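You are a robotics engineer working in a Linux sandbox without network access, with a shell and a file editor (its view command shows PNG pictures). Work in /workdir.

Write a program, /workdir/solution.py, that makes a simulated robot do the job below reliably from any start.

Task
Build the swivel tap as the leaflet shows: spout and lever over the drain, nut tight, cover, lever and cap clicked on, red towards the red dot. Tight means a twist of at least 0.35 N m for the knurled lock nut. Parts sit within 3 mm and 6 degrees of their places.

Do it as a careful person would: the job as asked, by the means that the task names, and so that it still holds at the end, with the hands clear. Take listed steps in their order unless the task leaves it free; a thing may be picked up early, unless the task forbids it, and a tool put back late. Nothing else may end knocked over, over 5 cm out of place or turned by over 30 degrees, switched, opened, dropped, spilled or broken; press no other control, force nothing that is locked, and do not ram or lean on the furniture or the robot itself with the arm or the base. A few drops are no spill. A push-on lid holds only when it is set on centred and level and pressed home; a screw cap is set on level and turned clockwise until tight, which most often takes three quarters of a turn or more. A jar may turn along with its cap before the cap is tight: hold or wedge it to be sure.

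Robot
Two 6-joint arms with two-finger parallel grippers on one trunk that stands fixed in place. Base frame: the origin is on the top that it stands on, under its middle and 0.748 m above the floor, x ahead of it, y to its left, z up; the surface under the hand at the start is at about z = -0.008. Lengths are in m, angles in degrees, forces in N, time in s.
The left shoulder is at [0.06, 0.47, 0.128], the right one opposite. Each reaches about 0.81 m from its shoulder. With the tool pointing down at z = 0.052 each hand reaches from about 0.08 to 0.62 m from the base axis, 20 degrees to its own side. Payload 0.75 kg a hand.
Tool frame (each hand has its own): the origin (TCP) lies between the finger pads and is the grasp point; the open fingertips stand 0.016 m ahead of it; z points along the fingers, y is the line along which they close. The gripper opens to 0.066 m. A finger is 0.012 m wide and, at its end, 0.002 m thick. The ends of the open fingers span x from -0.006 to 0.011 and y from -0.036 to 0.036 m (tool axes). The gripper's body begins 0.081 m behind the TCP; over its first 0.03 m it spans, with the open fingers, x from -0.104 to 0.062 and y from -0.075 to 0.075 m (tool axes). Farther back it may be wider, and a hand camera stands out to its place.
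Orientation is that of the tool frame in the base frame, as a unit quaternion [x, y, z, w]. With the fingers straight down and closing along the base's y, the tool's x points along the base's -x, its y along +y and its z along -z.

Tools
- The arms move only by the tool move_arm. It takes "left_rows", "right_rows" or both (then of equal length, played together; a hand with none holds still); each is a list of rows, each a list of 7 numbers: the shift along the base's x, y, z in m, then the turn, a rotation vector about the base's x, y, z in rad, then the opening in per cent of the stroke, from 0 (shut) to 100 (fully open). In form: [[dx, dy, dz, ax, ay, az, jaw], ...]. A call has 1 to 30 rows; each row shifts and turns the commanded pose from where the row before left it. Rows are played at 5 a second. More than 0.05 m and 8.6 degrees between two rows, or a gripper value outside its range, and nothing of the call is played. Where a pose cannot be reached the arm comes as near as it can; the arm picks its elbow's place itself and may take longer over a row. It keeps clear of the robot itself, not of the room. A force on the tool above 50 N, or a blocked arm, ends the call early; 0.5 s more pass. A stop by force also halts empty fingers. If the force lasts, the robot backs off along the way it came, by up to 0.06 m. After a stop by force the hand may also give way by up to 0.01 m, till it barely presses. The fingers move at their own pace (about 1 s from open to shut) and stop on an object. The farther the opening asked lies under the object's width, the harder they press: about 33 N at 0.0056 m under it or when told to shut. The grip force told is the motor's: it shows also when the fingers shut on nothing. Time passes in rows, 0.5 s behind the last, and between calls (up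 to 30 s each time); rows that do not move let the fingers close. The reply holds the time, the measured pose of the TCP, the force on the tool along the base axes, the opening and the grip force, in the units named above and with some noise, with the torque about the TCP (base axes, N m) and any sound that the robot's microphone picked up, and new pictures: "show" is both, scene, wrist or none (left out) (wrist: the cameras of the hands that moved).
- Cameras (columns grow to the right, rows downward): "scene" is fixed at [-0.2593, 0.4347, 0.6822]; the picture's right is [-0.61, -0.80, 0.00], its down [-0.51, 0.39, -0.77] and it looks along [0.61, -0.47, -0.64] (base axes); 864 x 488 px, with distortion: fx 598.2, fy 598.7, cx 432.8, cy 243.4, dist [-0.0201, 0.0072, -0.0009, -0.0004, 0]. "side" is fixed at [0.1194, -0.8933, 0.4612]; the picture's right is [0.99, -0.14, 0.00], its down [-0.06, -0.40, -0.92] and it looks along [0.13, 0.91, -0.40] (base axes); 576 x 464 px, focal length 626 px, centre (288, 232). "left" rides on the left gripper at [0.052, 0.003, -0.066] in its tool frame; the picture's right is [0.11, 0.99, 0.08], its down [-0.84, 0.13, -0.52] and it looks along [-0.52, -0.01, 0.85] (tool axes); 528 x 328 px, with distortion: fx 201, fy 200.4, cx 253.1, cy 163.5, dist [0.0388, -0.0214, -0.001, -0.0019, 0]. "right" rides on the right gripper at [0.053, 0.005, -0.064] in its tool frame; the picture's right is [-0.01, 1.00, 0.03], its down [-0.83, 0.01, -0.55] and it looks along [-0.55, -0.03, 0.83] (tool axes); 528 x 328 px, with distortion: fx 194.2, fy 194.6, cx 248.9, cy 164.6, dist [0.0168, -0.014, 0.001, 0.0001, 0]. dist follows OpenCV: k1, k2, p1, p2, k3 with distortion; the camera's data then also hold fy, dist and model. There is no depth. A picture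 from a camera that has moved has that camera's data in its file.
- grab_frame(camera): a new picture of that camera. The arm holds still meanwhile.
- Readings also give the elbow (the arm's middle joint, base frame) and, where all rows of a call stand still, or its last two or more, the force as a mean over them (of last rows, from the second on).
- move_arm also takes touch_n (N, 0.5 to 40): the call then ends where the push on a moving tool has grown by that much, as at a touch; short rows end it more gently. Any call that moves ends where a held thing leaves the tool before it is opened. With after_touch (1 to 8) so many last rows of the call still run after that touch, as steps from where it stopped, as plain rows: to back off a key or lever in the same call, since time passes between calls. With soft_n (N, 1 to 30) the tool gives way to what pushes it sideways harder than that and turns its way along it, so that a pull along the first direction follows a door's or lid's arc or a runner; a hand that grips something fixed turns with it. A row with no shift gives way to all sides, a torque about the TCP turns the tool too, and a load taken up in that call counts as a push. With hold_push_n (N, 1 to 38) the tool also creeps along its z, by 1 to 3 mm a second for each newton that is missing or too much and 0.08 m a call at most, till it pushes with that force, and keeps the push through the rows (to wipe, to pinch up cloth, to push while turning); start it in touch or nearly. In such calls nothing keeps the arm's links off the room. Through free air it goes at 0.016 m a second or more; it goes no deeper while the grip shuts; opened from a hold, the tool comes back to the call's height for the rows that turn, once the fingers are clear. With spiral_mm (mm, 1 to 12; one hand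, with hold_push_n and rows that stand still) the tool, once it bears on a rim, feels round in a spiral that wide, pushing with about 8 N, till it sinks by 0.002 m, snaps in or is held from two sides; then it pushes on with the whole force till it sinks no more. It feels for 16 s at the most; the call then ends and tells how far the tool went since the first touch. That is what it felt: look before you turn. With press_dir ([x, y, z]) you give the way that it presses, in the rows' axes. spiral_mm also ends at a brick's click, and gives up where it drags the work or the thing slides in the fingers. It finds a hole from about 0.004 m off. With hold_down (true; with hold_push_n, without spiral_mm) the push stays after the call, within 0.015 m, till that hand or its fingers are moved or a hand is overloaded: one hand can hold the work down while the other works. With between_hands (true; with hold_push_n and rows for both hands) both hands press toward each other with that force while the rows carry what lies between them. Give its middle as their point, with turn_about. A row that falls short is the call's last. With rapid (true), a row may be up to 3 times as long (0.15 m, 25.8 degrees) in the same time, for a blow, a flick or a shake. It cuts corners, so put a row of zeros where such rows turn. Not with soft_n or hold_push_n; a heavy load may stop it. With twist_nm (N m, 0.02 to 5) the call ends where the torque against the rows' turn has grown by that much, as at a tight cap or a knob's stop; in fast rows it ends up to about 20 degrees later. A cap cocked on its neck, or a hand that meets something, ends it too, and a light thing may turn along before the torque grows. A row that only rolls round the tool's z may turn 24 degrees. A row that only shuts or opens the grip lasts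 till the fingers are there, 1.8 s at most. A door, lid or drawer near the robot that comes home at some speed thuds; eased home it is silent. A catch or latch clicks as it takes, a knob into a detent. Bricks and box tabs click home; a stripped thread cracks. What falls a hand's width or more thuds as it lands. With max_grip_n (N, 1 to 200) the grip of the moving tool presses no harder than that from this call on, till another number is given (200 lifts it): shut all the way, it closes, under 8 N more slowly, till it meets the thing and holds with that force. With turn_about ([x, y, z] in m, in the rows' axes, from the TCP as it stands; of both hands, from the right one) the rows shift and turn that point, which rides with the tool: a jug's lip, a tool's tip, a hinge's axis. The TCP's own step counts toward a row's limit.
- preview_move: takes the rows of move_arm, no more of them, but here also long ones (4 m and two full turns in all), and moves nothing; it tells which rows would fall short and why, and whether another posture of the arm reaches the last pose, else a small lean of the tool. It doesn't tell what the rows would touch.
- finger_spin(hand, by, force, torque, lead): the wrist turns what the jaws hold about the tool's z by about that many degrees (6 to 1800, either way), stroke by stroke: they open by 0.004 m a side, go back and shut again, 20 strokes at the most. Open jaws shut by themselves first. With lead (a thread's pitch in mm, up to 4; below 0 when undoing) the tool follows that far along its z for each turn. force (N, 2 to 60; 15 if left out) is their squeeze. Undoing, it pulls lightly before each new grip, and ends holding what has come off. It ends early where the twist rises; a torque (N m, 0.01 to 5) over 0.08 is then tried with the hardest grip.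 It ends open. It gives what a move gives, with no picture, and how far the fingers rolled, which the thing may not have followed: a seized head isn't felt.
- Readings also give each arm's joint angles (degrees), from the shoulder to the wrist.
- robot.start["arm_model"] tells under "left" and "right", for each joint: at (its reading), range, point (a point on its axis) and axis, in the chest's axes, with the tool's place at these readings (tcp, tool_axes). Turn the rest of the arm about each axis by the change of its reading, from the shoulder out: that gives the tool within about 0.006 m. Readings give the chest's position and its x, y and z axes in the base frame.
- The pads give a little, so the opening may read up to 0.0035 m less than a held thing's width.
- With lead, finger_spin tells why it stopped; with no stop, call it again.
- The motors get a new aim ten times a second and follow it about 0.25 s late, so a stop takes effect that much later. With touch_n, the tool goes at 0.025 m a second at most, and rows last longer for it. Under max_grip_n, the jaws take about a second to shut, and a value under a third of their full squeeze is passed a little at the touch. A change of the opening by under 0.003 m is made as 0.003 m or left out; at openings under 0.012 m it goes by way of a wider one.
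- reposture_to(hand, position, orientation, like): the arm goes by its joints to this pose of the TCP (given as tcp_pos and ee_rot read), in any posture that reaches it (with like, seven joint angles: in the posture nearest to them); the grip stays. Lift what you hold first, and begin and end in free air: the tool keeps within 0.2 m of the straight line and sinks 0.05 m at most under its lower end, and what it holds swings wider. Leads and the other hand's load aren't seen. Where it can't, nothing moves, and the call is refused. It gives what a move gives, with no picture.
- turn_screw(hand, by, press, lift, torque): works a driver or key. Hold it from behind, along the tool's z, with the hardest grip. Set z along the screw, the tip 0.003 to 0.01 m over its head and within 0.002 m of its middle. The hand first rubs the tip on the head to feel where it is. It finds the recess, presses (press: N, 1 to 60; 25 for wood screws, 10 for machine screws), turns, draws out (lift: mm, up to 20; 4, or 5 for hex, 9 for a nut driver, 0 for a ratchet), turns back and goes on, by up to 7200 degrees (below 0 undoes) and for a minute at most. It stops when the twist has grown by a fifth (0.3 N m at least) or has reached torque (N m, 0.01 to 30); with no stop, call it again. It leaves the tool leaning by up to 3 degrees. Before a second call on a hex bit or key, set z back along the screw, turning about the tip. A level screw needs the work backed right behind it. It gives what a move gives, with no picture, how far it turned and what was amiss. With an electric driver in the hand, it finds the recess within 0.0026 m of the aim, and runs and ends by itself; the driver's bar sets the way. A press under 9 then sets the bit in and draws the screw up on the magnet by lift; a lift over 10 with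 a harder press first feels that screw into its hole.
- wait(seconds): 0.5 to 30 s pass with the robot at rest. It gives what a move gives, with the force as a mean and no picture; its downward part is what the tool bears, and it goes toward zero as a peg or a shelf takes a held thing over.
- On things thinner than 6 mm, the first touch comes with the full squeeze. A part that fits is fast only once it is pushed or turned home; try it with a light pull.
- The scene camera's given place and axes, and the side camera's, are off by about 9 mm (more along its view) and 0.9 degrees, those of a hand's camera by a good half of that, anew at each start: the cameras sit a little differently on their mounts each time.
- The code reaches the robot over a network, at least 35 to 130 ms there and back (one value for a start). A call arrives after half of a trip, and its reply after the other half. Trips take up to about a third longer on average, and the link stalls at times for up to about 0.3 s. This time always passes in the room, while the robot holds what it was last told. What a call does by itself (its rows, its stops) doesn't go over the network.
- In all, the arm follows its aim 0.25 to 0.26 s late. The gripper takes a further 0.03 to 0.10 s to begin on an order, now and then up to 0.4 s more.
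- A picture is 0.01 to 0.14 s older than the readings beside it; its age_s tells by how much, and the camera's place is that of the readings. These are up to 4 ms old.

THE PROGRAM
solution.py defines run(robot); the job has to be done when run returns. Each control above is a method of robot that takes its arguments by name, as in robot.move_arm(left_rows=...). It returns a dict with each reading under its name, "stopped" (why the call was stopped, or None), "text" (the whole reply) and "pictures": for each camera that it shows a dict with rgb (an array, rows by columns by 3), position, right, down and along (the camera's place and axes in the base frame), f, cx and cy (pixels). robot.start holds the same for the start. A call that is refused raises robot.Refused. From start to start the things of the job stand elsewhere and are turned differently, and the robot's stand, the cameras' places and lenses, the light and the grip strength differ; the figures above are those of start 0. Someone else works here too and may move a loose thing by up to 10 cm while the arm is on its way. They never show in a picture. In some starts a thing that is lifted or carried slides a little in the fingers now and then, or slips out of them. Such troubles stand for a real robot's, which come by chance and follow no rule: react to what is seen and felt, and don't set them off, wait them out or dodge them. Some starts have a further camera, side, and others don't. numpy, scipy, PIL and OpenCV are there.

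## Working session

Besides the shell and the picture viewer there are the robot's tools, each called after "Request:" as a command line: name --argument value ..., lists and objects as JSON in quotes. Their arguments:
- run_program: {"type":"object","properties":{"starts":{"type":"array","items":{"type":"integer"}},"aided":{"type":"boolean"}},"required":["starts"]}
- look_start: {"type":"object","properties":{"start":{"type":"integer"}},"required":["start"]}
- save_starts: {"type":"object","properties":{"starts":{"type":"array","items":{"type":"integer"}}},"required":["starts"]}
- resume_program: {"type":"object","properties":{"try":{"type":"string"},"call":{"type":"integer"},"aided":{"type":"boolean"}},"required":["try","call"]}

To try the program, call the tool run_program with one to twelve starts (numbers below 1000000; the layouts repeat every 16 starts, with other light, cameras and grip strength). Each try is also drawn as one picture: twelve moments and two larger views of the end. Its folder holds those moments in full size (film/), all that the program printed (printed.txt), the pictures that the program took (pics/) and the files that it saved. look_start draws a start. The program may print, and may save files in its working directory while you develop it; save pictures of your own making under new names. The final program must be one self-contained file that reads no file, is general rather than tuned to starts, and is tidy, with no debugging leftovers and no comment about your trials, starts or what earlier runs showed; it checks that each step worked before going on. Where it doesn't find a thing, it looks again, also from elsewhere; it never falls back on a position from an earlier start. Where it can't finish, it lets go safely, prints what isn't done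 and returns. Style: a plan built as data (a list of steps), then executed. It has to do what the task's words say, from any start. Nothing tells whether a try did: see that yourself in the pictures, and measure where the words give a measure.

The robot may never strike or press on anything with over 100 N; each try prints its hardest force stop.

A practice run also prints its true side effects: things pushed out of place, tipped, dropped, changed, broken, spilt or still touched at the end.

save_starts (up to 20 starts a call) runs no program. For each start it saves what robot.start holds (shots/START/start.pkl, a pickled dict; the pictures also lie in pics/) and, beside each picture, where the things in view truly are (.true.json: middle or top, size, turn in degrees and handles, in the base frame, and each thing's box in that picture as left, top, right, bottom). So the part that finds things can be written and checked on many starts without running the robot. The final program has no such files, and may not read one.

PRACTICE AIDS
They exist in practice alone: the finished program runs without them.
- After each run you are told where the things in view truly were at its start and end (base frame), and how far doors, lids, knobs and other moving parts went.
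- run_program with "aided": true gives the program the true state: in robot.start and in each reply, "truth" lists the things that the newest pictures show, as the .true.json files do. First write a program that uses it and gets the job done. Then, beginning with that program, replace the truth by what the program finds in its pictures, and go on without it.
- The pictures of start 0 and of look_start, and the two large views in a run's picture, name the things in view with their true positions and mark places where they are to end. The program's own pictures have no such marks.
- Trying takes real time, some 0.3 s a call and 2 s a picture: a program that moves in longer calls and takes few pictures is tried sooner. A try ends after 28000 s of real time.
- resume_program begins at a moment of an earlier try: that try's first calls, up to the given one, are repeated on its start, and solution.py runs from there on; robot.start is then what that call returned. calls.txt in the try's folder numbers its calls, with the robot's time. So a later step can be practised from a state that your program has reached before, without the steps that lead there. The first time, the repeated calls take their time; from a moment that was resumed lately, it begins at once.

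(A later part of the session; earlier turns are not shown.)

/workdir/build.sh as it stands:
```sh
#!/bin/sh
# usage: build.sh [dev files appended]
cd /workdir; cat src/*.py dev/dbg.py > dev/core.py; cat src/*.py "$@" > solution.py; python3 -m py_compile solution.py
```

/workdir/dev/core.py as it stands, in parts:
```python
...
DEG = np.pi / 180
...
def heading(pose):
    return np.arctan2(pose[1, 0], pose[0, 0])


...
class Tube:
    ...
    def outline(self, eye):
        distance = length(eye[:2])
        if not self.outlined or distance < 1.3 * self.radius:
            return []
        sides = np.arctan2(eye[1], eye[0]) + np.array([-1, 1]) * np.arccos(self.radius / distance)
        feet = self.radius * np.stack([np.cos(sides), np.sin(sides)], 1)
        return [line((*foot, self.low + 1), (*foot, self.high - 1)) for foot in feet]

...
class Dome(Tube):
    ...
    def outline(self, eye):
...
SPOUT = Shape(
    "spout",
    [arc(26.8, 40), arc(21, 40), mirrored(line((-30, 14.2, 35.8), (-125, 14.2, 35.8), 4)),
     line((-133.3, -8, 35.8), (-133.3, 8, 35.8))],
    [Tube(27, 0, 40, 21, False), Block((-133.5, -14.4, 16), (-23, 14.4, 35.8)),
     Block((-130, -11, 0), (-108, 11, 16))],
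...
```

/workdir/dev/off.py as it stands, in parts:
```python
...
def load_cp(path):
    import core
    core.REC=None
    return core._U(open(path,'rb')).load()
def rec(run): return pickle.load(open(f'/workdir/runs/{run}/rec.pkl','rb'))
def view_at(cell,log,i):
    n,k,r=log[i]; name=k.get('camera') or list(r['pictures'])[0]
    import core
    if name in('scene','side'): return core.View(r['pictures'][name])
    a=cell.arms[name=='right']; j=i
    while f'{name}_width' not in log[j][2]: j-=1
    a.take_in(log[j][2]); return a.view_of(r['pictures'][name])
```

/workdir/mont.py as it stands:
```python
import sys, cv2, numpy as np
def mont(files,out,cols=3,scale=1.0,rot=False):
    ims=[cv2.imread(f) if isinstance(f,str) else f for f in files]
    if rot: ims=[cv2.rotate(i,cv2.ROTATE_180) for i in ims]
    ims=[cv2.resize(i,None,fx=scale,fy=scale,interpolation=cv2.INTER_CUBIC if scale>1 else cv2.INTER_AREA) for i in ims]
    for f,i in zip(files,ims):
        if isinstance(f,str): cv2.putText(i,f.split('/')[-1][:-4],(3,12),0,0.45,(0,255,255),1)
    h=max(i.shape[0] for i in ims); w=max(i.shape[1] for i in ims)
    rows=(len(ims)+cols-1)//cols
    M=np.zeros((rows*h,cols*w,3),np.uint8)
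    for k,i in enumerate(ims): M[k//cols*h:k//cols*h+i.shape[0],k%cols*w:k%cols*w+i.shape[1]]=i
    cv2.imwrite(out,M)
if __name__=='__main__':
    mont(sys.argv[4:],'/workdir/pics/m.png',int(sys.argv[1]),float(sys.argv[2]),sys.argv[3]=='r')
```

```bash
cd /workdir; for s in 0 1 3; do echo "#### $s"; grep -v "\] down\|stops so far" runs/032_start$s/printed.txt | cut -c1-175 | head -62; done
```

```text
#### 0
8 [0.3788 0.0643 0.0018] 0.0010744688484703537
[64] init slide ring [-1.0 0.4 0.0 | 0.0 0.0 -0.0] 0.38/4003 lean 0.0 true-est [ 1. -0.  1.] yaw 0 tilt 0
[64] init spout [-6.2 3.3 0.0 | 0.0 0.0 -0.3] 0.67/2452 lean 0.0 true-est [ 6. -3.  1.] yaw 0 tilt 0
[64] init slide ring [-1.7 0.7 0.0 | -0.0 0.0 -0.0] 0.39/3440 lean 0.0 true-est [ 2. -1.  1.] yaw 0 tilt 0
[64] init cartridge [-5.6 1.9 0.0 | -0.0 -0.0 0.5] 0.76/3370 lean 0.0 true-est [ 6. -2.  1.] yaw -1 tilt 0
[64] init lock nut [-4.5 0.8 0.0 | 0.0 -0.0 0.0] 0.79/1445 lean 0.0 true-est [ 4. -1.  1.] yaw -0 tilt 0
[64] init cover [-4.1 2.4 0.0 | 0.0 0.0 0.0] 0.76/1545 lean 0.0 true-est [ 4. -2.  1.] yaw -0 tilt 0
[64] init lever [-3.9 2.7 0.0 | -0.0 -0.0 0.2] 0.65/2425 lean 0.0 true-est [ 4. -3.  1.] yaw -0 tilt 0
[64] init cap [-3.9 1.0 0.0 | 0.0 0.0 5.2] 0.63/1289 lean 0.0 true-est [ 4. -1.  1.] yaw -5 tilt 0
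checkpoint 64 0
[64] == slide ring left 3.57 True 0
[66] measure slide ring [-1.2 2.6 0.4 | -0.0 -0.0 0.0] 0.06/181 lean 0.0 true-est [ 57. -15.   1.] yaw 0 tilt 0
TROUBLE slide the first ring onto the body the slide ring is not where it was seen
[72] == slide ring left 3.59 True 0
[74] measure slide ring [-5.0 1.3 0.9 | -0.0 -0.0 0.0] 0.88/181 lean 0.0 true-est [ 7. -2.  0.] yaw -0 tilt 0
[76] measure slide ring [-0.1 0.2 0.9 | -0.0 0.0 -0.0] 0.93/180 lean 0.0 true-est [ 7. -2.  0.] yaw -0 tilt 0
[78] closed [0.7 0.4 0.3 | 0.1 0.0 -0.1] l w56.6 g33 F[ 0.  0. -1.]
[80]   own slide ring [-0.2 0.5 0.9 | -0.0 0.0 -0.0] 0.95/169 lean 0.2 true-est [ 7. -2.  0.] yaw -0 tilt 0
[80] load slide ring [-0.2 0.5 0.9 | -0.0 0.0 -0.0] 0.95/169 lean 0.2 true-est [ 7. -2.  0.] yaw -0 tilt 0 l w56.6 g33 F[-0.  1. -1.]
[82] posts 20 0.287
[85] tap left plate [-0.2 0.2 -0.8 | -0.0 0.0 -0.0] 0.88/161 lean 0.0 
[86] tap right plate [0.1 0.6 0.5 | 0.0 -0.0 0.0] 0.94/286 lean 0.0 
[86]   own slide ring [0.0 0.0 0.0 | 0.0 -0.0 0.0] 0.93/169 lean 0.4 true-est [ 6. -3. -0.] yaw -0 tilt 0
[86] load slide ring [-0.0 0.0 0.0 | 0.0 -0.1 0.0] 0.89/266 lean 0.4 true-est [ 6. -3. -0.] yaw -0 tilt 0 l w56.6 g33 F[-2.  3. -2.]
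checkpoint 86 0
[89] over [-0.7 2.9 5.3 | -6.1 -5.0 0.1] l w56.6 g33 F[ 2. -4. -0.]
[90] touch [-2.1 2.3 -1.0 | -6.3 -4.8 0.1] l w56.6 g33 F[ 4. -4.  4.]
[91] slid [0.8 -0.8 0.5 | -6.5 -5.2 0.0] l w56.6 g33 F[-9. 11.  0.]
[92] level [0.7 -1.3 -3.7 | -0.7 -0.3 -0.0] l w56.6 g33 F[-7. 11. -1.]
[93] in [-0.9 1.1 -6.7 | 0.1 0.1 0.1] l w56.6 g33 F[ 3. -4.  1.]
[111] tap left plate [-0.1 -0.2 0.2 | -0.0 -0.0 -0.0] 0.68/114 lean 0.0 
[112] tap right plate [0.1 -0.1 -0.0 | -0.0 -0.0 0.0] 0.89/260 lean 0.0 
[112]   own slide ring [-0.1 -0.1 -0.3 | -0.0 -0.0 -0.0] 0.72/80 lean 0.6 true-est [ 6. -3.  0.] yaw -0 tilt 0
[112] load slide ring [-0.1 -0.1 -0.1 | -0.0 -0.0 -0.0] 0.76/144 lean 0.6 true-est [ 6. -3. -0.] yaw -0 tilt 0 l w56.6 g33 F[ 4. -5.  2.]
[112] home? [-0.1 0.4 -0.4 | -0.4 -0.4 -0.0] False
DONE slide the first ring onto the body 114 172
   TRUE slide ring [385.  62.  40.] z 35.5 yaw 0 tilt 0
checkpoint 115 1
[115] == spout left 8.94 True -20
[119] measure spout [-0.3 1.1 0.3 | -0.0 0.0 -0.1] 0.82/127 lean 0.0 true-est [ 7. -4.  1.] yaw 0 tilt 0
[121] measure spout [-0.4 -0.8 0.1 | -0.0 0.0 0.5] 0.91/130 lean 0.0 true-est [ 7. -3.  1.] yaw -0 tilt 0
[129] closed [0.9 0.6 0.3 | 0.1 -0.1 0.1] l w55.7 g33 F[ 0. -1.  2.]
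[131]   own spout [0.1 0.2 0.4 | 0.1 -0.0 -0.1] 0.93/109 lean 1.6 true-est [ 7. -5. -1.] yaw 0 tilt 1
[131] load spout [0.1 0.2 0.4 | 0.1 -0.0 -0.4] 0.90/108 lean 1.6 true-est [ 7. -5. -1.] yaw 0 tilt 1 l w55.7 g33 F[ 0.  1. -5.]
[133] posts 15 0.3
[136] tap left plate [0.4 0.8 -1.1 | -0.0 -0.0 -0.0] 0.97/36 lean 0.0 
[137] tap right plate [-0.5 -0.1 -0.3 | 0.0 -0.0 0.0] 0.92/159 lean 0.0 
[137]   own spout [0.1 0.1 0.1 | 0.1 -0.1 -0.1] 0.90/108 lean 1.9 true-est [ 6. -3. -4.] yaw 1 tilt 2
[137] load spout [0.8 0.0 -0.3 | 0.1 -0.4 0.1] 0.74/191 lean 1.9 true-est [ 6. -2. -3.] yaw 0 tilt 2 l w55.7 g33 F[-1.  1. -5.]
checkpoint 137 1
[139] over [-2.1 1.6 5.0 | -6.3 -4.9 -0.1] l w55.7 g33 F[ 2. -4. -3.]
[140] touch [-1.2 2.2 0.1 | -6.4 -5.4 0.3] l w55.7 g33 F[ 1. -3.  0.]
[141] slid [1.2 -1.9 0.5 | -6.7 -5.4 -0.0] l w55.7 g33 F[-6. 10. -4.]
[142] level [0.9 -1.9 -3.8 | -0.5 -0.3 -0.1] l w55.7 g33 F[-6.  9. -6.]
[143] in [-0.2 1.7 -6.2 | 0.4 -0.0 0.0] l w55.7 g33 F[ 2. -3. -2.]
[159] tap left plate [-0.8 -0.4 1.5 | -0.0 0.0 0.0] 0.81/85 lean 0.0 
[160] tap right plate [0.0 -0.0 0.2 | 0.0 -0.0 0.0] 0.98/85 lean 0.0 
[160]   own spout [-0.7 0.1 0.2 | 0.1 -0.0 -0.0] 0.76/55 lean 0.6 true-est [ 6. -3. -4.] yaw -0 tilt 2
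[160] load spout [-0.1 0.2 -0.1 | 0.0 -0.2 0.3] 0.67/122 lean 0.8 true-est [ 6. -4. -4.] yaw -1 tilt 2 l w55.7 g33 F[ 6. -9. -1.]
[160] home? [0.8 0.4 -0.6 | -0.3 -0.7 0.5] False
DONE slide the spout on, over the drain 162 248
   TRUE chrome spout [385.4  61.1  45. ] z 40.2 yaw 0 tilt 2
#### 1
8 [0.3723 0.0787 0.0026] 0.0010451804370064058
[66] init slide ring [5.2 -0.3 0.0 | -0.0 0.0 -0.0] 0.70/2272 lean 0.0 true-est [-5.  0.  1.] yaw 0 tilt 0
[66] init spout [1.6 -1.1 0.0 | -0.0 -0.0 -1.0] 0.68/3221 lean 0.0 true-est [-2.  1.  1.] yaw 1 tilt 0
[66] init slide ring [2.1 1.0 0.0 | -0.0 -0.0 -0.0] 0.69/2605 lean 0.0 true-est [-2. -1.  1.] yaw 0 tilt 0
[66] init cartridge [3.8 -0.5 0.0 | 0.0 0.0 -1.6] 0.75/3250 lean 0.0 true-est [-4.  0.  1.] yaw 2 tilt 0
[66] init lock nut [-0.8 -1.2 0.0 | 0.0 -0.0 -0.0] 0.72/2030 lean 0.0 true-est [1. 1. 1.] yaw 0 tilt 0
[66] init cover [0.5 -0.1 0.0 | -0.0 -0.0 -0.0] 0.63/1520 lean 0.0 true-est [-1.  0.  1.] yaw 0 tilt 0
[66] init lever [5.4 -1.1 0.0 | 0.0 -0.0 -0.3] 0.60/2470 lean 0.0 true-est [-5.  1.  1.] yaw 0 tilt 0
[66] init cap [1.2 -0.4 0.0 | 0.0 -0.0 0.7] 0.71/1912 lean 0.0 true-est [-1.  0.  1.] yaw -1 tilt 0
checkpoint 66 0
[66] == slide ring left 2.79 True 0
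[68] measure slide ring [0.6 0.8 -0.3 | 0.0 0.0 0.0] 0.03/182 lean 0.0 true-est [77.  8.  1.] yaw 0 tilt 0
TROUBLE slide the first ring onto the body the slide ring is not where it was seen
[74] == slide ring left 2.73 True 0
[77] measure slide ring [1.6 0.8 -0.3 | -0.0 -0.0 -0.0] 0.85/181 lean 0.0 true-est [-4. -2.  1.] yaw 0 tilt 0
[79] measure slide ring [0.1 -0.3 -0.1 | -0.0 -0.0 -0.0] 0.81/181 lean 0.0 true-est [-4. -1.  1.] yaw 0 tilt 0
[87] closed [0.1 0.5 0.6 | -0.1 -0.0 0.1] l w55.1 g33 F[-0. -2.  0.]
[89]   own slide ring [0.2 0.1 0.0 | -0.0 -0.1 -0.0] 0.70/166 lean 0.1 true-est [-4. -2.  1.] yaw -0 tilt 0
[89] load slide ring [0.2 0.1 0.0 | -0.0 -0.1 -0.0] 0.71/166 lean 0.1 true-est [-4. -2.  1.] yaw -0 tilt 0 l w55.1 g33 F[ 1.  1. -0.]
[91] posts 21 0.282
[93] tap left plate [0.1 -0.6 0.3 | 0.0 -0.0 0.0] 0.81/175 lean 0.0 
[94] tap right plate [-0.5 -0.7 -0.3 | -0.0 0.0 0.0] 0.97/284 lean 0.0 
[94]   own slide ring [-0.0 0.1 -0.1 | -0.0 0.0 0.0] 0.75/166 lean 0.1 true-est [-2.  1. -0.] yaw -0 tilt 0
[94] load slide ring [-0.0 0.0 -0.1 | -0.0 0.0 0.0] 0.73/247 lean 0.0 true-est [-2.  1. -0.] yaw -0 tilt 0 l w55.1 g33 F[-4.  4. -2.]
checkpoint 94 0
[96] over [-1.2 1.4 5.2 | -6.2 -5.2 -0.0] l w55.1 g33 F[-1. -0. -1.]
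[97] touch [-1.2 3.8 0.0 | -6.2 -5.1 -0.3] l w55.1 g33 F[ 3. -3.  3.]
[98] slid [0.9 -0.2 -0.6 | -6.3 -5.0 -0.2] l w55.1 g33 F[-7.  8. -0.]
[99] level [0.8 -1.4 -5.0 | -0.4 -0.4 -0.2] l w55.1 g34 F[-8.  9. -1.]
[100] in [-1.1 0.9 -7.3 | 0.2 0.0 -0.1] l w55.1 g33 F[ 2. -3.  2.]
[118] tap left plate [-0.1 -0.1 0.8 | 0.0 -0.0 0.0] 0.57/75 lean 0.0 
[119] tap right plate [0.1 -0.1 0.1 | 0.0 0.0 0.0] 0.91/244 lean 0.0 
[119]   own slide ring [-0.2 0.0 -0.7 | 0.0 -0.0 0.0] 0.72/69 lean 0.3 true-est [-2.  1.  1.] yaw -0 tilt 0
[119] load slide ring [-0.0 -0.0 0.2 | -0.0 0.0 -0.0] 0.71/136 lean 0.3 true-est [-2.  1.  0.] yaw -0 tilt 0 l w55.1 g33 F[ 2. -2.  1.]
[119] home? [0.1 0.6 -0.5 | -0.3 -0.1 0.1] False
DONE slide the first ring onto the body 121 181
   TRUE slide ring [370.  80.  40.] z 35.8 yaw 30 tilt 0
checkpoint 122 1
[122] == spout right 1.79 False -10
[126] measure spout [-0.5 1.0 0.3 | -0.0 0.0 -0.4] 0.87/171 lean 0.0 true-est [-1.  0.  1.] yaw 1 tilt 0
[128] measure spout [-0.2 0.1 0.3 | -0.0 -0.0 0.1] 0.94/171 lean 0.0 true-est [-1. -0.  1.] yaw 1 tilt 0
[135] closed [-0.7 -0.1 0.3 | 0.0 0.1 0.0] r w56.0 g34 F[-2. -1. -1.]
[137]   own spout [-0.2 -1.6 0.0 | -0.2 0.1 -0.1] 0.36/138 lean 1.5 true-est [ -0.   1. -16.] yaw 1 tilt 7
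[137]   firm spout [-0.2 -1.9 0.1 | -0.2 0.1 -0.2] 0.38/137 lean 1.5 true-est [ -0.   2. -16.] yaw 1 tilt 7
[137] load spout [-0.4 -2.5 0.6 | -5.4 0.8 0.7] 0.81/143 lean 6.6 true-est [ -0.   2. -17.] yaw 1 tilt 7 r w56.0 g33 F[ 1.  1. -4.]
[140]   own spout [1.0 0.5 -0.1 | -0.0 0.0 -0.1] 0.26/144 lean 9.4 true-est [  46.  -42. -104.] yaw 0 tilt 90
[140]   firm spout [0.8 0.5 -0.2 | -0.0 0.1 -0.8] 0.32/145 lean 9.4 true-est [  46.  -42. -104.] yaw 1 tilt 90
[140] load spout [2.7 -1.4 -1.3 | -5.9 -20.5 -4.6] 0.45/146 lean 21.4 true-est [  44.  -40. -103.] yaw 5 tilt 90 r w58.9 g33 F[ 2.  4. 33.]
TROUBLE slide the spout on, over the drain stopped in row 4 (right hand): the arm was blocked (hand on something outside); the commanded pose is now the measured one
[149]   own spout [0.3 1.7 -1.8 | 0.0 -0.0 0.0] 0.32/133 lean 0.8 true-est [-75. -19. -36.] yaw -12 tilt 89
[149]   firm spout [0.3 1.8 -1.8 | 0.1 -0.1 5.8] 0.33/135 lean 0.8 true-est [-75. -19. -36.] yaw -18 tilt 89
[149] load spout [0.1 1.2 -3.6 | -10.9 6.1 0.2] 0.48/25 lean 12.1 true-est [-75. -19. -34.] yaw -12 tilt 89 r w50.6 g27 F[-0.  5. -0.]
[156] == spout left 0.992 True 0
[160] measure spout [-0.2 -0.6 0.8 | -0.0 -0.0 0.0] 0.23/128 lean 0.0 true-est [-87. -11. -12.] yaw -24 tilt 90
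TROUBLE slide the spout on, over the drain the spout is not where it was seen
FOUND {'name': 'chrome spout', 'centre': [0.109, 0.232, 0.017], 'size': [0.056, 0.169, 0.042], 'yaw': 126.0, 'tilt': 90, 'foot_top_z': [-0.019, 0.052]}
GAVE UP 'tipped'
#### 3
8 [ 0.3156 -0.0194  0.0032] 0.0010843996657232612
[67] init slide ring [-2.5 -2.1 0.0 | -0.0 -0.0 0.0] 0.82/2817 lean 0.0 true-est [2. 2. 1.] yaw -0 tilt 0
[67] init spout [-1.3 -2.2 0.0 | -0.0 -0.0 -0.6] 0.77/2827 lean 0.0 true-est [1. 2. 1.] yaw 1 tilt 0
[67] init slide ring [-1.9 -2.5 0.0 | -0.0 -0.0 -0.0] 0.76/1859 lean 0.0 true-est [2. 2. 1.] yaw 0 tilt 0
[67] init cartridge [-1.5 -3.3 0.0 | 0.0 -0.0 0.7] 0.84/3250 lean 0.0 true-est [1. 3. 1.] yaw -1 tilt 0
[67] init lock nut [-2.1 -4.1 0.0 | 0.0 0.0 -0.0] 0.92/1706 lean 0.0 true-est [2. 4. 1.] yaw 0 tilt 0
[67] init cover [-1.3 -2.4 0.0 | 0.0 0.0 -0.0] 0.82/2054 lean 0.0 true-est [1. 2. 1.] yaw 0 tilt 0
[67] init lever [-0.6 -3.9 0.0 | -0.0 0.0 0.6] 0.70/2923 lean 0.0 true-est [1. 4. 1.] yaw -1 tilt 0
[67] init cap [-1.7 -3.2 0.0 | 0.0 -0.0 2.3] 0.73/886 lean 0.0 true-est [2. 3. 1.] yaw -2 tilt 0
checkpoint 67 0
[67] == slide ring left 4.18 True -10
[70] measure slide ring [0.7 -0.8 1.2 | 0.0 -0.0 0.0] 0.87/182 lean 0.0 true-est [ 2.  3. -1.] yaw -0 tilt 0
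[72] measure slide ring [0.5 0.4 0.9 | 0.0 -0.0 -0.0] 0.85/181 lean 0.0 true-est [ 2.  3. -0.] yaw 0 tilt 0
[77] closed [-0.8 0.6 0.4 | -0.1 0.2 -0.3] l w57.3 g34 F[ 0. -0.  1.]
[79]   own slide ring [0.7 0.5 1.0 | 0.0 0.0 0.0] 0.89/166 lean 0.3 true-est [  2.   1. -25.] yaw 0 tilt 0
[79] load slide ring [0.7 0.5 1.0 | 0.0 0.0 0.0] 0.89/166 lean 0.3 true-est [  2.   1. -25.] yaw 0 tilt 0 l w57.3 g33 F[-0.  1. -3.]
[80] posts 17 0.295
[83] tap left plate [0.1 0.4 -0.2 | -0.0 -0.0 0.0] 0.96/203 lean 0.0 
[84] tap right plate [1.3 0.3 0.0 | 0.0 -0.0 -0.0] 0.97/205 lean 0.0 
[84]   own slide ring [-0.0 0.0 -0.0 | -0.0 0.0 -0.0] 0.90/166 lean 0.5 true-est [ 1.  3. -0.] yaw 0 tilt 1
[84] load slide ring [-0.0 0.0 -0.0 | -0.0 0.0 -0.0] 0.85/255 lean 0.5 true-est [ 1.  3. -0.] yaw 0 tilt 1 l w57.3 g32 F[ 3. -5.  1.]
checkpoint 84 0
[87] over [-1.5 1.2 5.3 | -7.0 -3.8 -0.1] l w57.3 g33 F[ 2. -4.  0.]
[88] touch [-2.0 2.6 -0.7 | -7.0 -3.7 -0.1] l w57.3 g33 F[ 2. -4.  1.]
[89] slid [0.5 -1.4 0.9 | -7.4 -4.0 -0.1] l w57.3 g33 F[-7. 13.  1.]
[90] level [0.4 -2.0 -3.5 | -0.6 -0.3 -0.0] l w57.3 g33 F[-6. 11. -3.]
[91] in [-1.0 1.5 -9.0 | 0.2 0.2 -0.1] l w57.3 g33 F[ 1. -3.  0.]
[109] tap left plate [0.2 0.3 0.3 | 0.0 -0.0 0.0] 0.88/166 lean 0.0 
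[110] tap right plate [0.0 -0.1 0.2 | 0.0 0.0 -0.0] 0.91/181 lean 0.0 
[110]   own slide ring [0.0 0.1 0.8 | 0.0 0.1 -0.0] 0.71/84 lean 0.4 true-est [ 1.  3. -0.] yaw -0 tilt 0
[110] load slide ring [-0.0 0.1 0.8 | 0.0 0.1 -0.0] 0.77/137 lean 0.4 true-est [ 1.  3. -0.] yaw -0 tilt 0 l w57.3 g33 F[ 1. -4.  1.]
[110] home? [0.3 0.5 0.1 | -0.3 -0.3 -0.3] False
DONE slide the first ring onto the body 112 174
   TRUE slide ring [317. -16.  42.] z 35.8 yaw 90 tilt 0
checkpoint 113 1
[113] == spout left 1.94 True -10
[118] measure spout [-0.7 3.7 0.9 | 0.0 0.0 -4.5] 0.18/136 lean 0.0 true-est [ 2. -1. -0.] yaw 5 tilt 0
TROUBLE slide the spout on, over the drain the spout is not where it was seen
FOUND {'name': 'chrome spout', 'centre': [0.255, 0.269, 0.015], 'size': [0.058, 0.175, 0.043], 'yaw': 82.0, 'tilt': 0, 'foot_top_z': [-0.007, 0.036]}
[130] == spout left 1.94 True -10
[133] measure spout [-2.7 3.2 -0.9 | 0.0 0.0 0.0] 0.14/138 lean 0.0 true-est [ 3. -3.  2.] yaw -0 tilt 0
TROUBLE slide the spout on, over the drain the spout is not where it was seen
FOUND {'name': 'chrome spout', 'centre': [0.255, 0.269, 0.015], 'size': [0.058, 0.175, 0.043], 'yaw': 82.0, 'tilt': 0, 'foot_top_z': [-0.007, 0.036]}
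[145] == spout left 1.94 True -10
[148] measure spout [-2.3 2.5 0.2 | 0.0 0.0 -3.0] 0.19/137 lean 0.0 true-est [ 2. -3.  1.] yaw 3 tilt 0
TROUBLE slide the spout on, over the drain the spout is not where it was seen
```

```bash
cd /workdir/dev && cat > t27.py <<'E'
from off import *
from core import *
ims=[]
for run,cp,idx in (('032_start3',113,[118]),('032_start1',122,[128,137,140,149])):
    c=load_cp(f'/workdir/runs/{run}/cp_{cp}.pkl')[0]; L=rec(run)
    sp=[t for t in c.loose if t.shape is SPOUT][0]
    for i in idx:
        v=view_at(c,L,i); im=(255*(v.rgb[:,:,::-1]/255)**.8).astype(np.uint8).copy()
        if i<130:
            for u in v.outline(sp)[1]: cv2.circle(im,tuple(int(x) for x in u),1,(0,255,0),-1)
        ims.append(cv2.rotate(im,cv2.ROTATE_180))
mont(ims,'/workdir/pics/m.png',3)
E
python3 t27.py
```

```text
(no output)
```

View /workdir/pics/m.png

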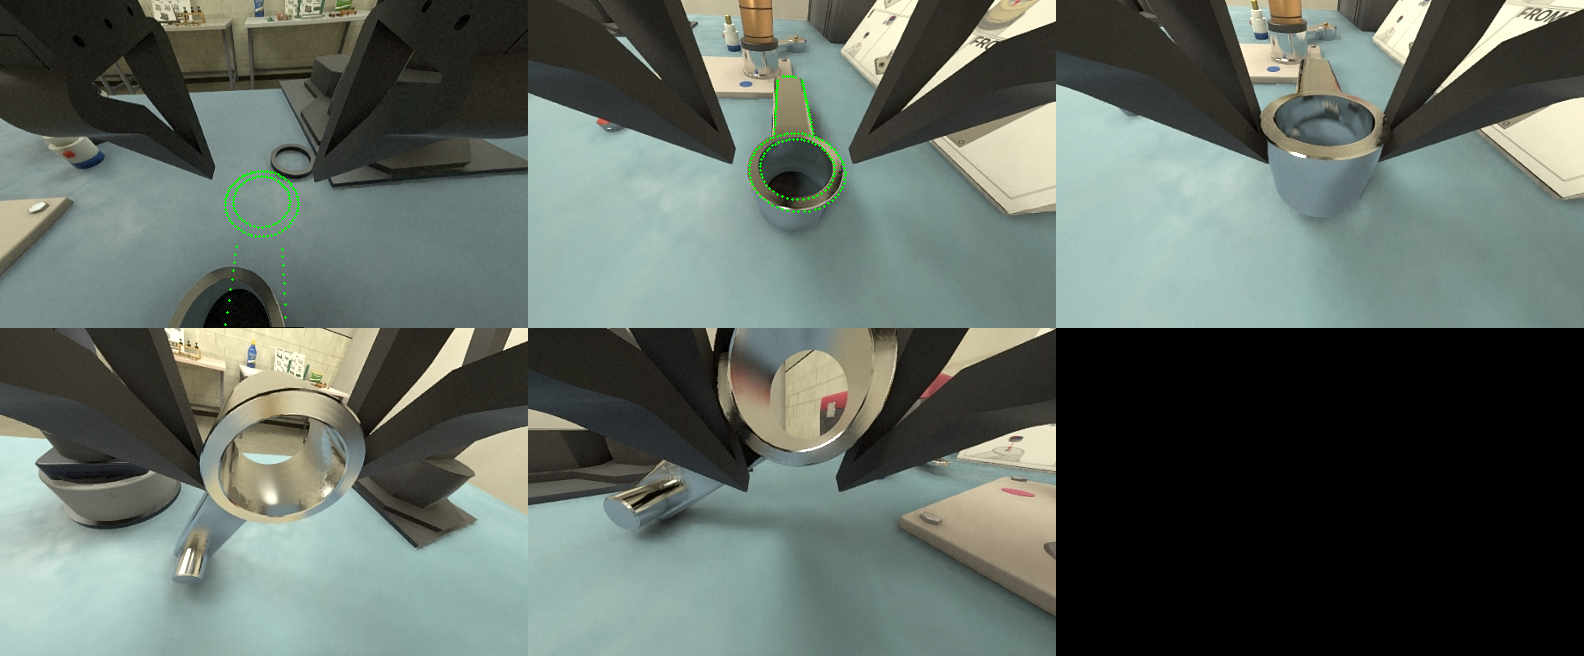

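View /workdir/runs/032_start1/film.png

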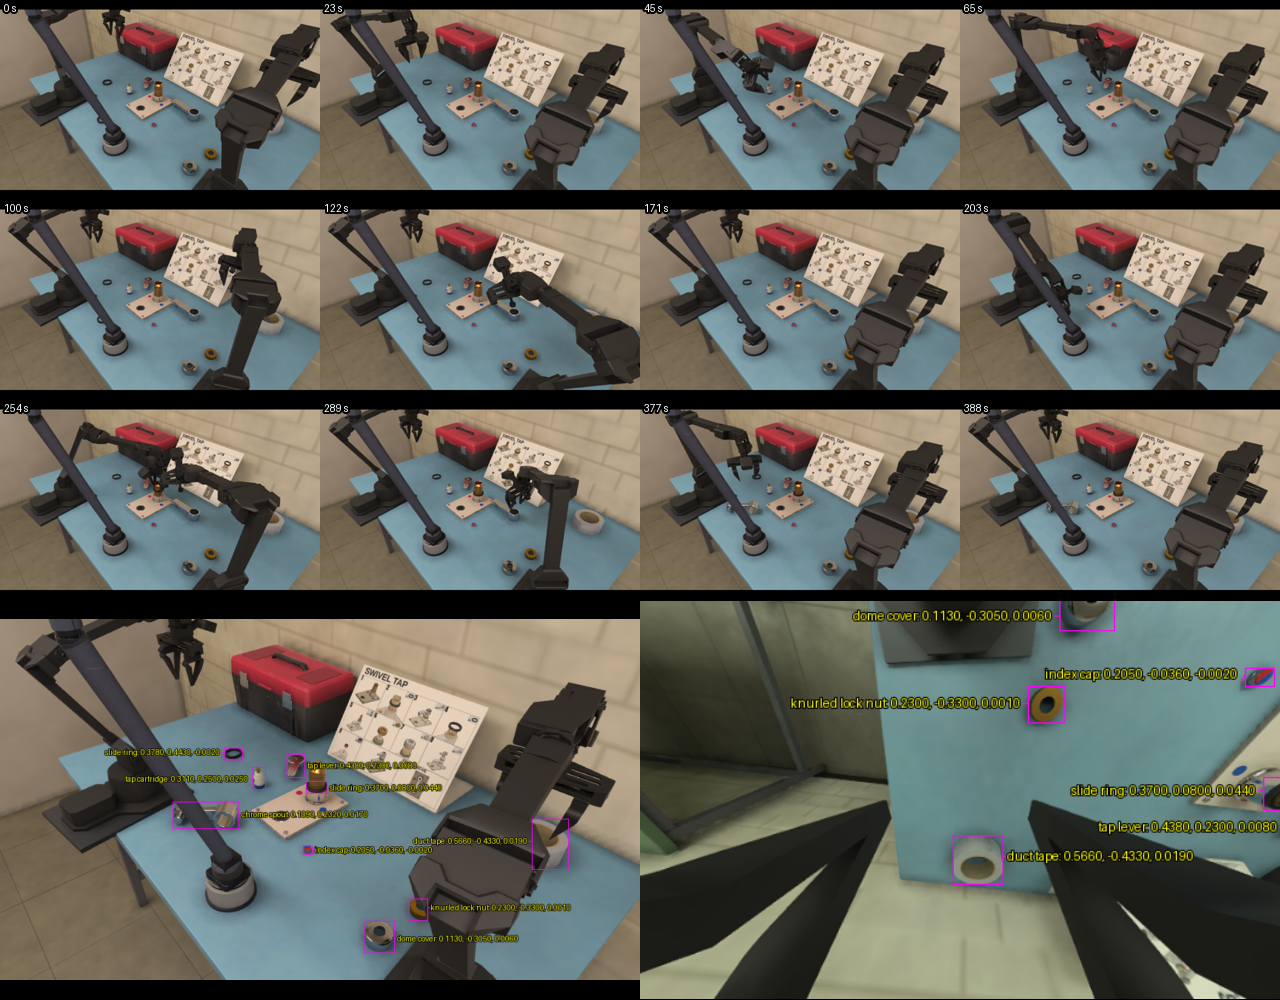

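```bash
cd /workdir/dev && cat > t27.py <<'E'
from off import *
from core import *
ims=[]
run='032_start3'
c=load_cp(f'/workdir/runs/{run}/cp_113.pkl')[0]; L=rec(run); a=c.arms[0]
sp=[t for t in c.loose if t.shape is SPOUT][0]; print(sp.position,heading(sp.pose)/DEG)
for i in range(112,119):
    n,k,r=L[i]
    print(i,n,list(k),r.get('left_tcp_pos'),r.get('left_ee_rot'),r.get('left_joint angles'),r.get('left_wrist_force'),r.get('left_wrist_torque'))
for i in (118,133):
    v=view_at(c,L,i); im=(255*(v.rgb[:,:,::-1]/255)**.8).astype(np.uint8).copy(); print(v.joints/DEG,a.offsets/DEG,v.pose,{k:x for k,x in L[i][2]['pictures']['left'].items() if k!='rgb'},L[i][2]['truth'])
    for t in c.things:
        for u in v.outline(t)[1]: cv2.circle(im,tuple(int(x) for x in u),1,(0,255,0),-1)
    ims.append(cv2.rotate(im,cv2.ROTATE_180))
mont(ims,'/workdir/pics/m.png',3,1.5)
E
python3 t27.py
```

```text
[ 0.1955  0.275  -0.0077] 171.36244779571672
112 move_arm ['left_rows'] [0.317, -0.0206, 0.1423] [0.538, 0.837, -0.04, 0.091] [62.8, 33.3, 0.0, 58.2, -1.3, 77.2, -2.5] [1.1, -2.9, 0.2] [0.15, 0.0, 0.05]
113 grab_frame ['camera'] None None None None None
114 move_arm ['right_rows'] [0.317, -0.0206, 0.1423] [0.538, 0.837, -0.04, 0.091] [62.8, 33.3, 0.0, 58.2, -1.3, 77.2, -2.5] [2.6, -3.6, 0.2] [0.08, -0.05, 0.0]
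115 move_arm ['right_rows'] [0.317, -0.0206, 0.1423] [0.538, 0.837, -0.04, 0.091] [62.8, 33.3, 0.0, 58.2, -1.3, 77.2, -2.5] [1.0, -3.0, 1.2] [0.04, -0.03, 0.04]
116 move_arm ['left_rows'] [0.2078, 0.2682, 0.0962] [0.996, -0.045, -0.07, -0.013] [49.9, -10.0, 0.0, 127.7, 5.2, 68.8, -137.5] [3.5, -3.8, 0.2] [0.08, 0.01, 0.0]
117 move_arm ['left_rows'] [0.1992, 0.2793, 0.0824] [0.993, -0.083, -0.078, -0.014] [49.6, -10.5, 0.0, 131.4, 5.5, 66.6, -142.6] [1.6, -0.2, -1.3] [-0.02, 0.04, -0.04]
118 grab_frame ['camera'] None None None None None
[-49.5281 -10.6212 131.5326  -5.7303  66.6267 142.6995] [ 0.5794  0.0554 -0.1256 -1.6648  0.7344  0.4422] [[-0.0882 -0.7026 -0.7061  0.2633]
 [-0.9951  0.0935  0.0314  0.2702]
 [ 0.044   0.7054 -0.7074  0.1488]
 [ 0.      0.      0.      1.    ]] {'position': array([0.2601, 0.2698, 0.14  ]), 'right': array([-0.106 , -0.9935,  0.0409]), 'down': array([-0.7193,  0.105 ,  0.6868]), 'along': array([-0.6866,  0.0433, -0.7258]), 'f': 157.7, 'cx': 271.1, 'cy': 168.3, 'fy': 157.5, 'dist': array([ 0.0068,  0.0113, -0.0006,  0.0016,  0.    ]), 'model': 'radial', 'age_s': 0.021} []
[-49.3046 -10.5953 131.9346  -5.5271  65.8512 142.2971] [ 0.5794  0.0554 -0.1256 -1.6648  0.7344  0.4422] [[-0.0782 -0.7085 -0.7014  0.2643]
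 [-0.996   0.0865  0.0235  0.2718]
 [ 0.044   0.7004 -0.7124  0.1471]
 [ 0.      0.      0.      1.    ]] {'position': array([0.2612, 0.2714, 0.1383]), 'right': array([-0.0962, -0.9945,  0.0413]), 'down': array([-0.7251,  0.0984,  0.6816]), 'along': array([-0.6819,  0.0356, -0.7306]), 'f': 157.7, 'cx': 271.1, 'cy': 168.3, 'fy': 157.5, 'dist': array([ 0.0068,  0.0113, -0.0006,  0.0016,  0.    ]), 'model': 'radial', 'age_s': 0.04} []
```

View /workdir/pics/m.png

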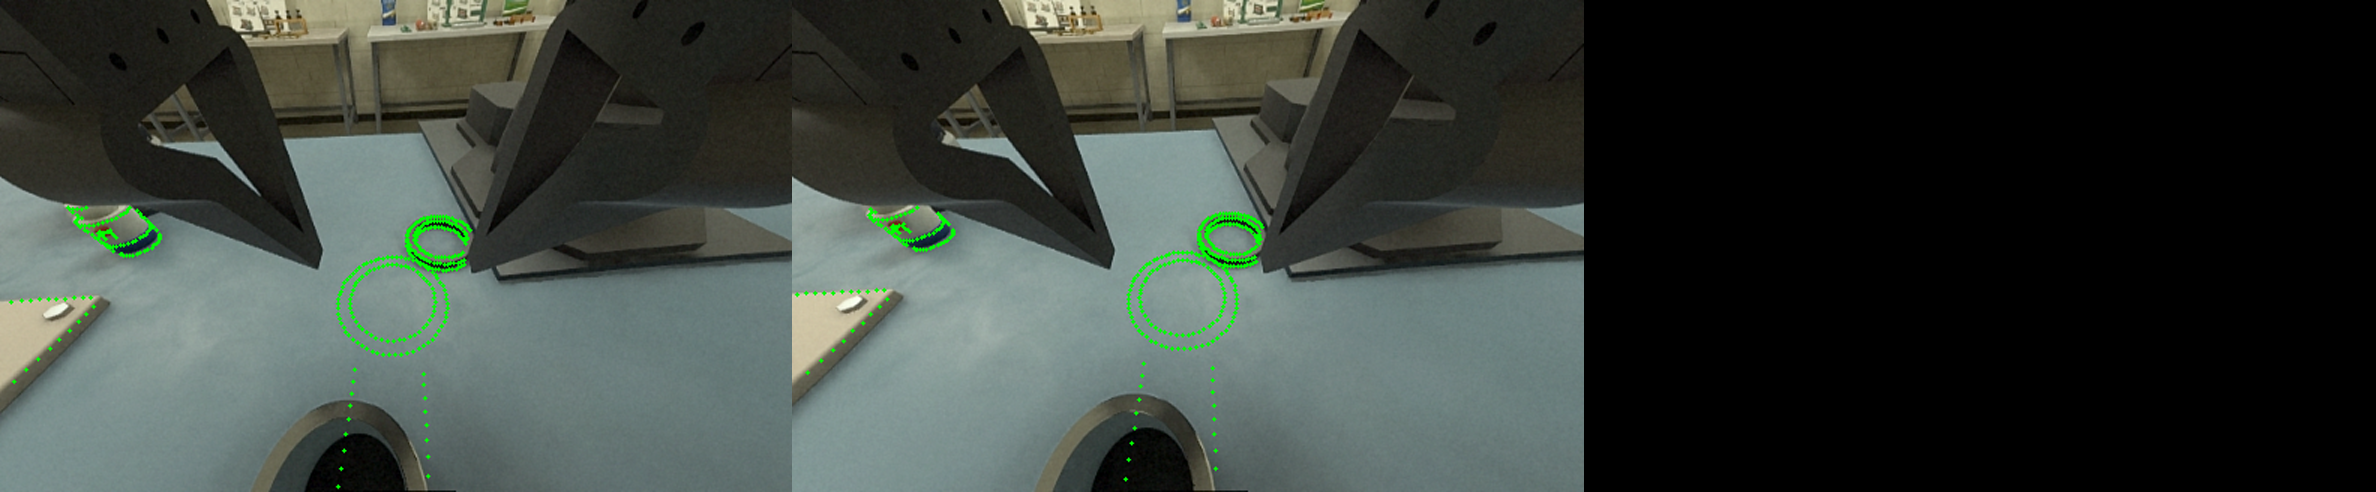

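```bash
cd /workdir && echo "LAST=0" > dev/last0.py && ./build.sh dev/dbg.py dev/aid.py dev/aid2.py dev/last0.py; df -h /workdir | tail -1
```

```text
/dev/vda        252G  3.0G   79G   4% /
```

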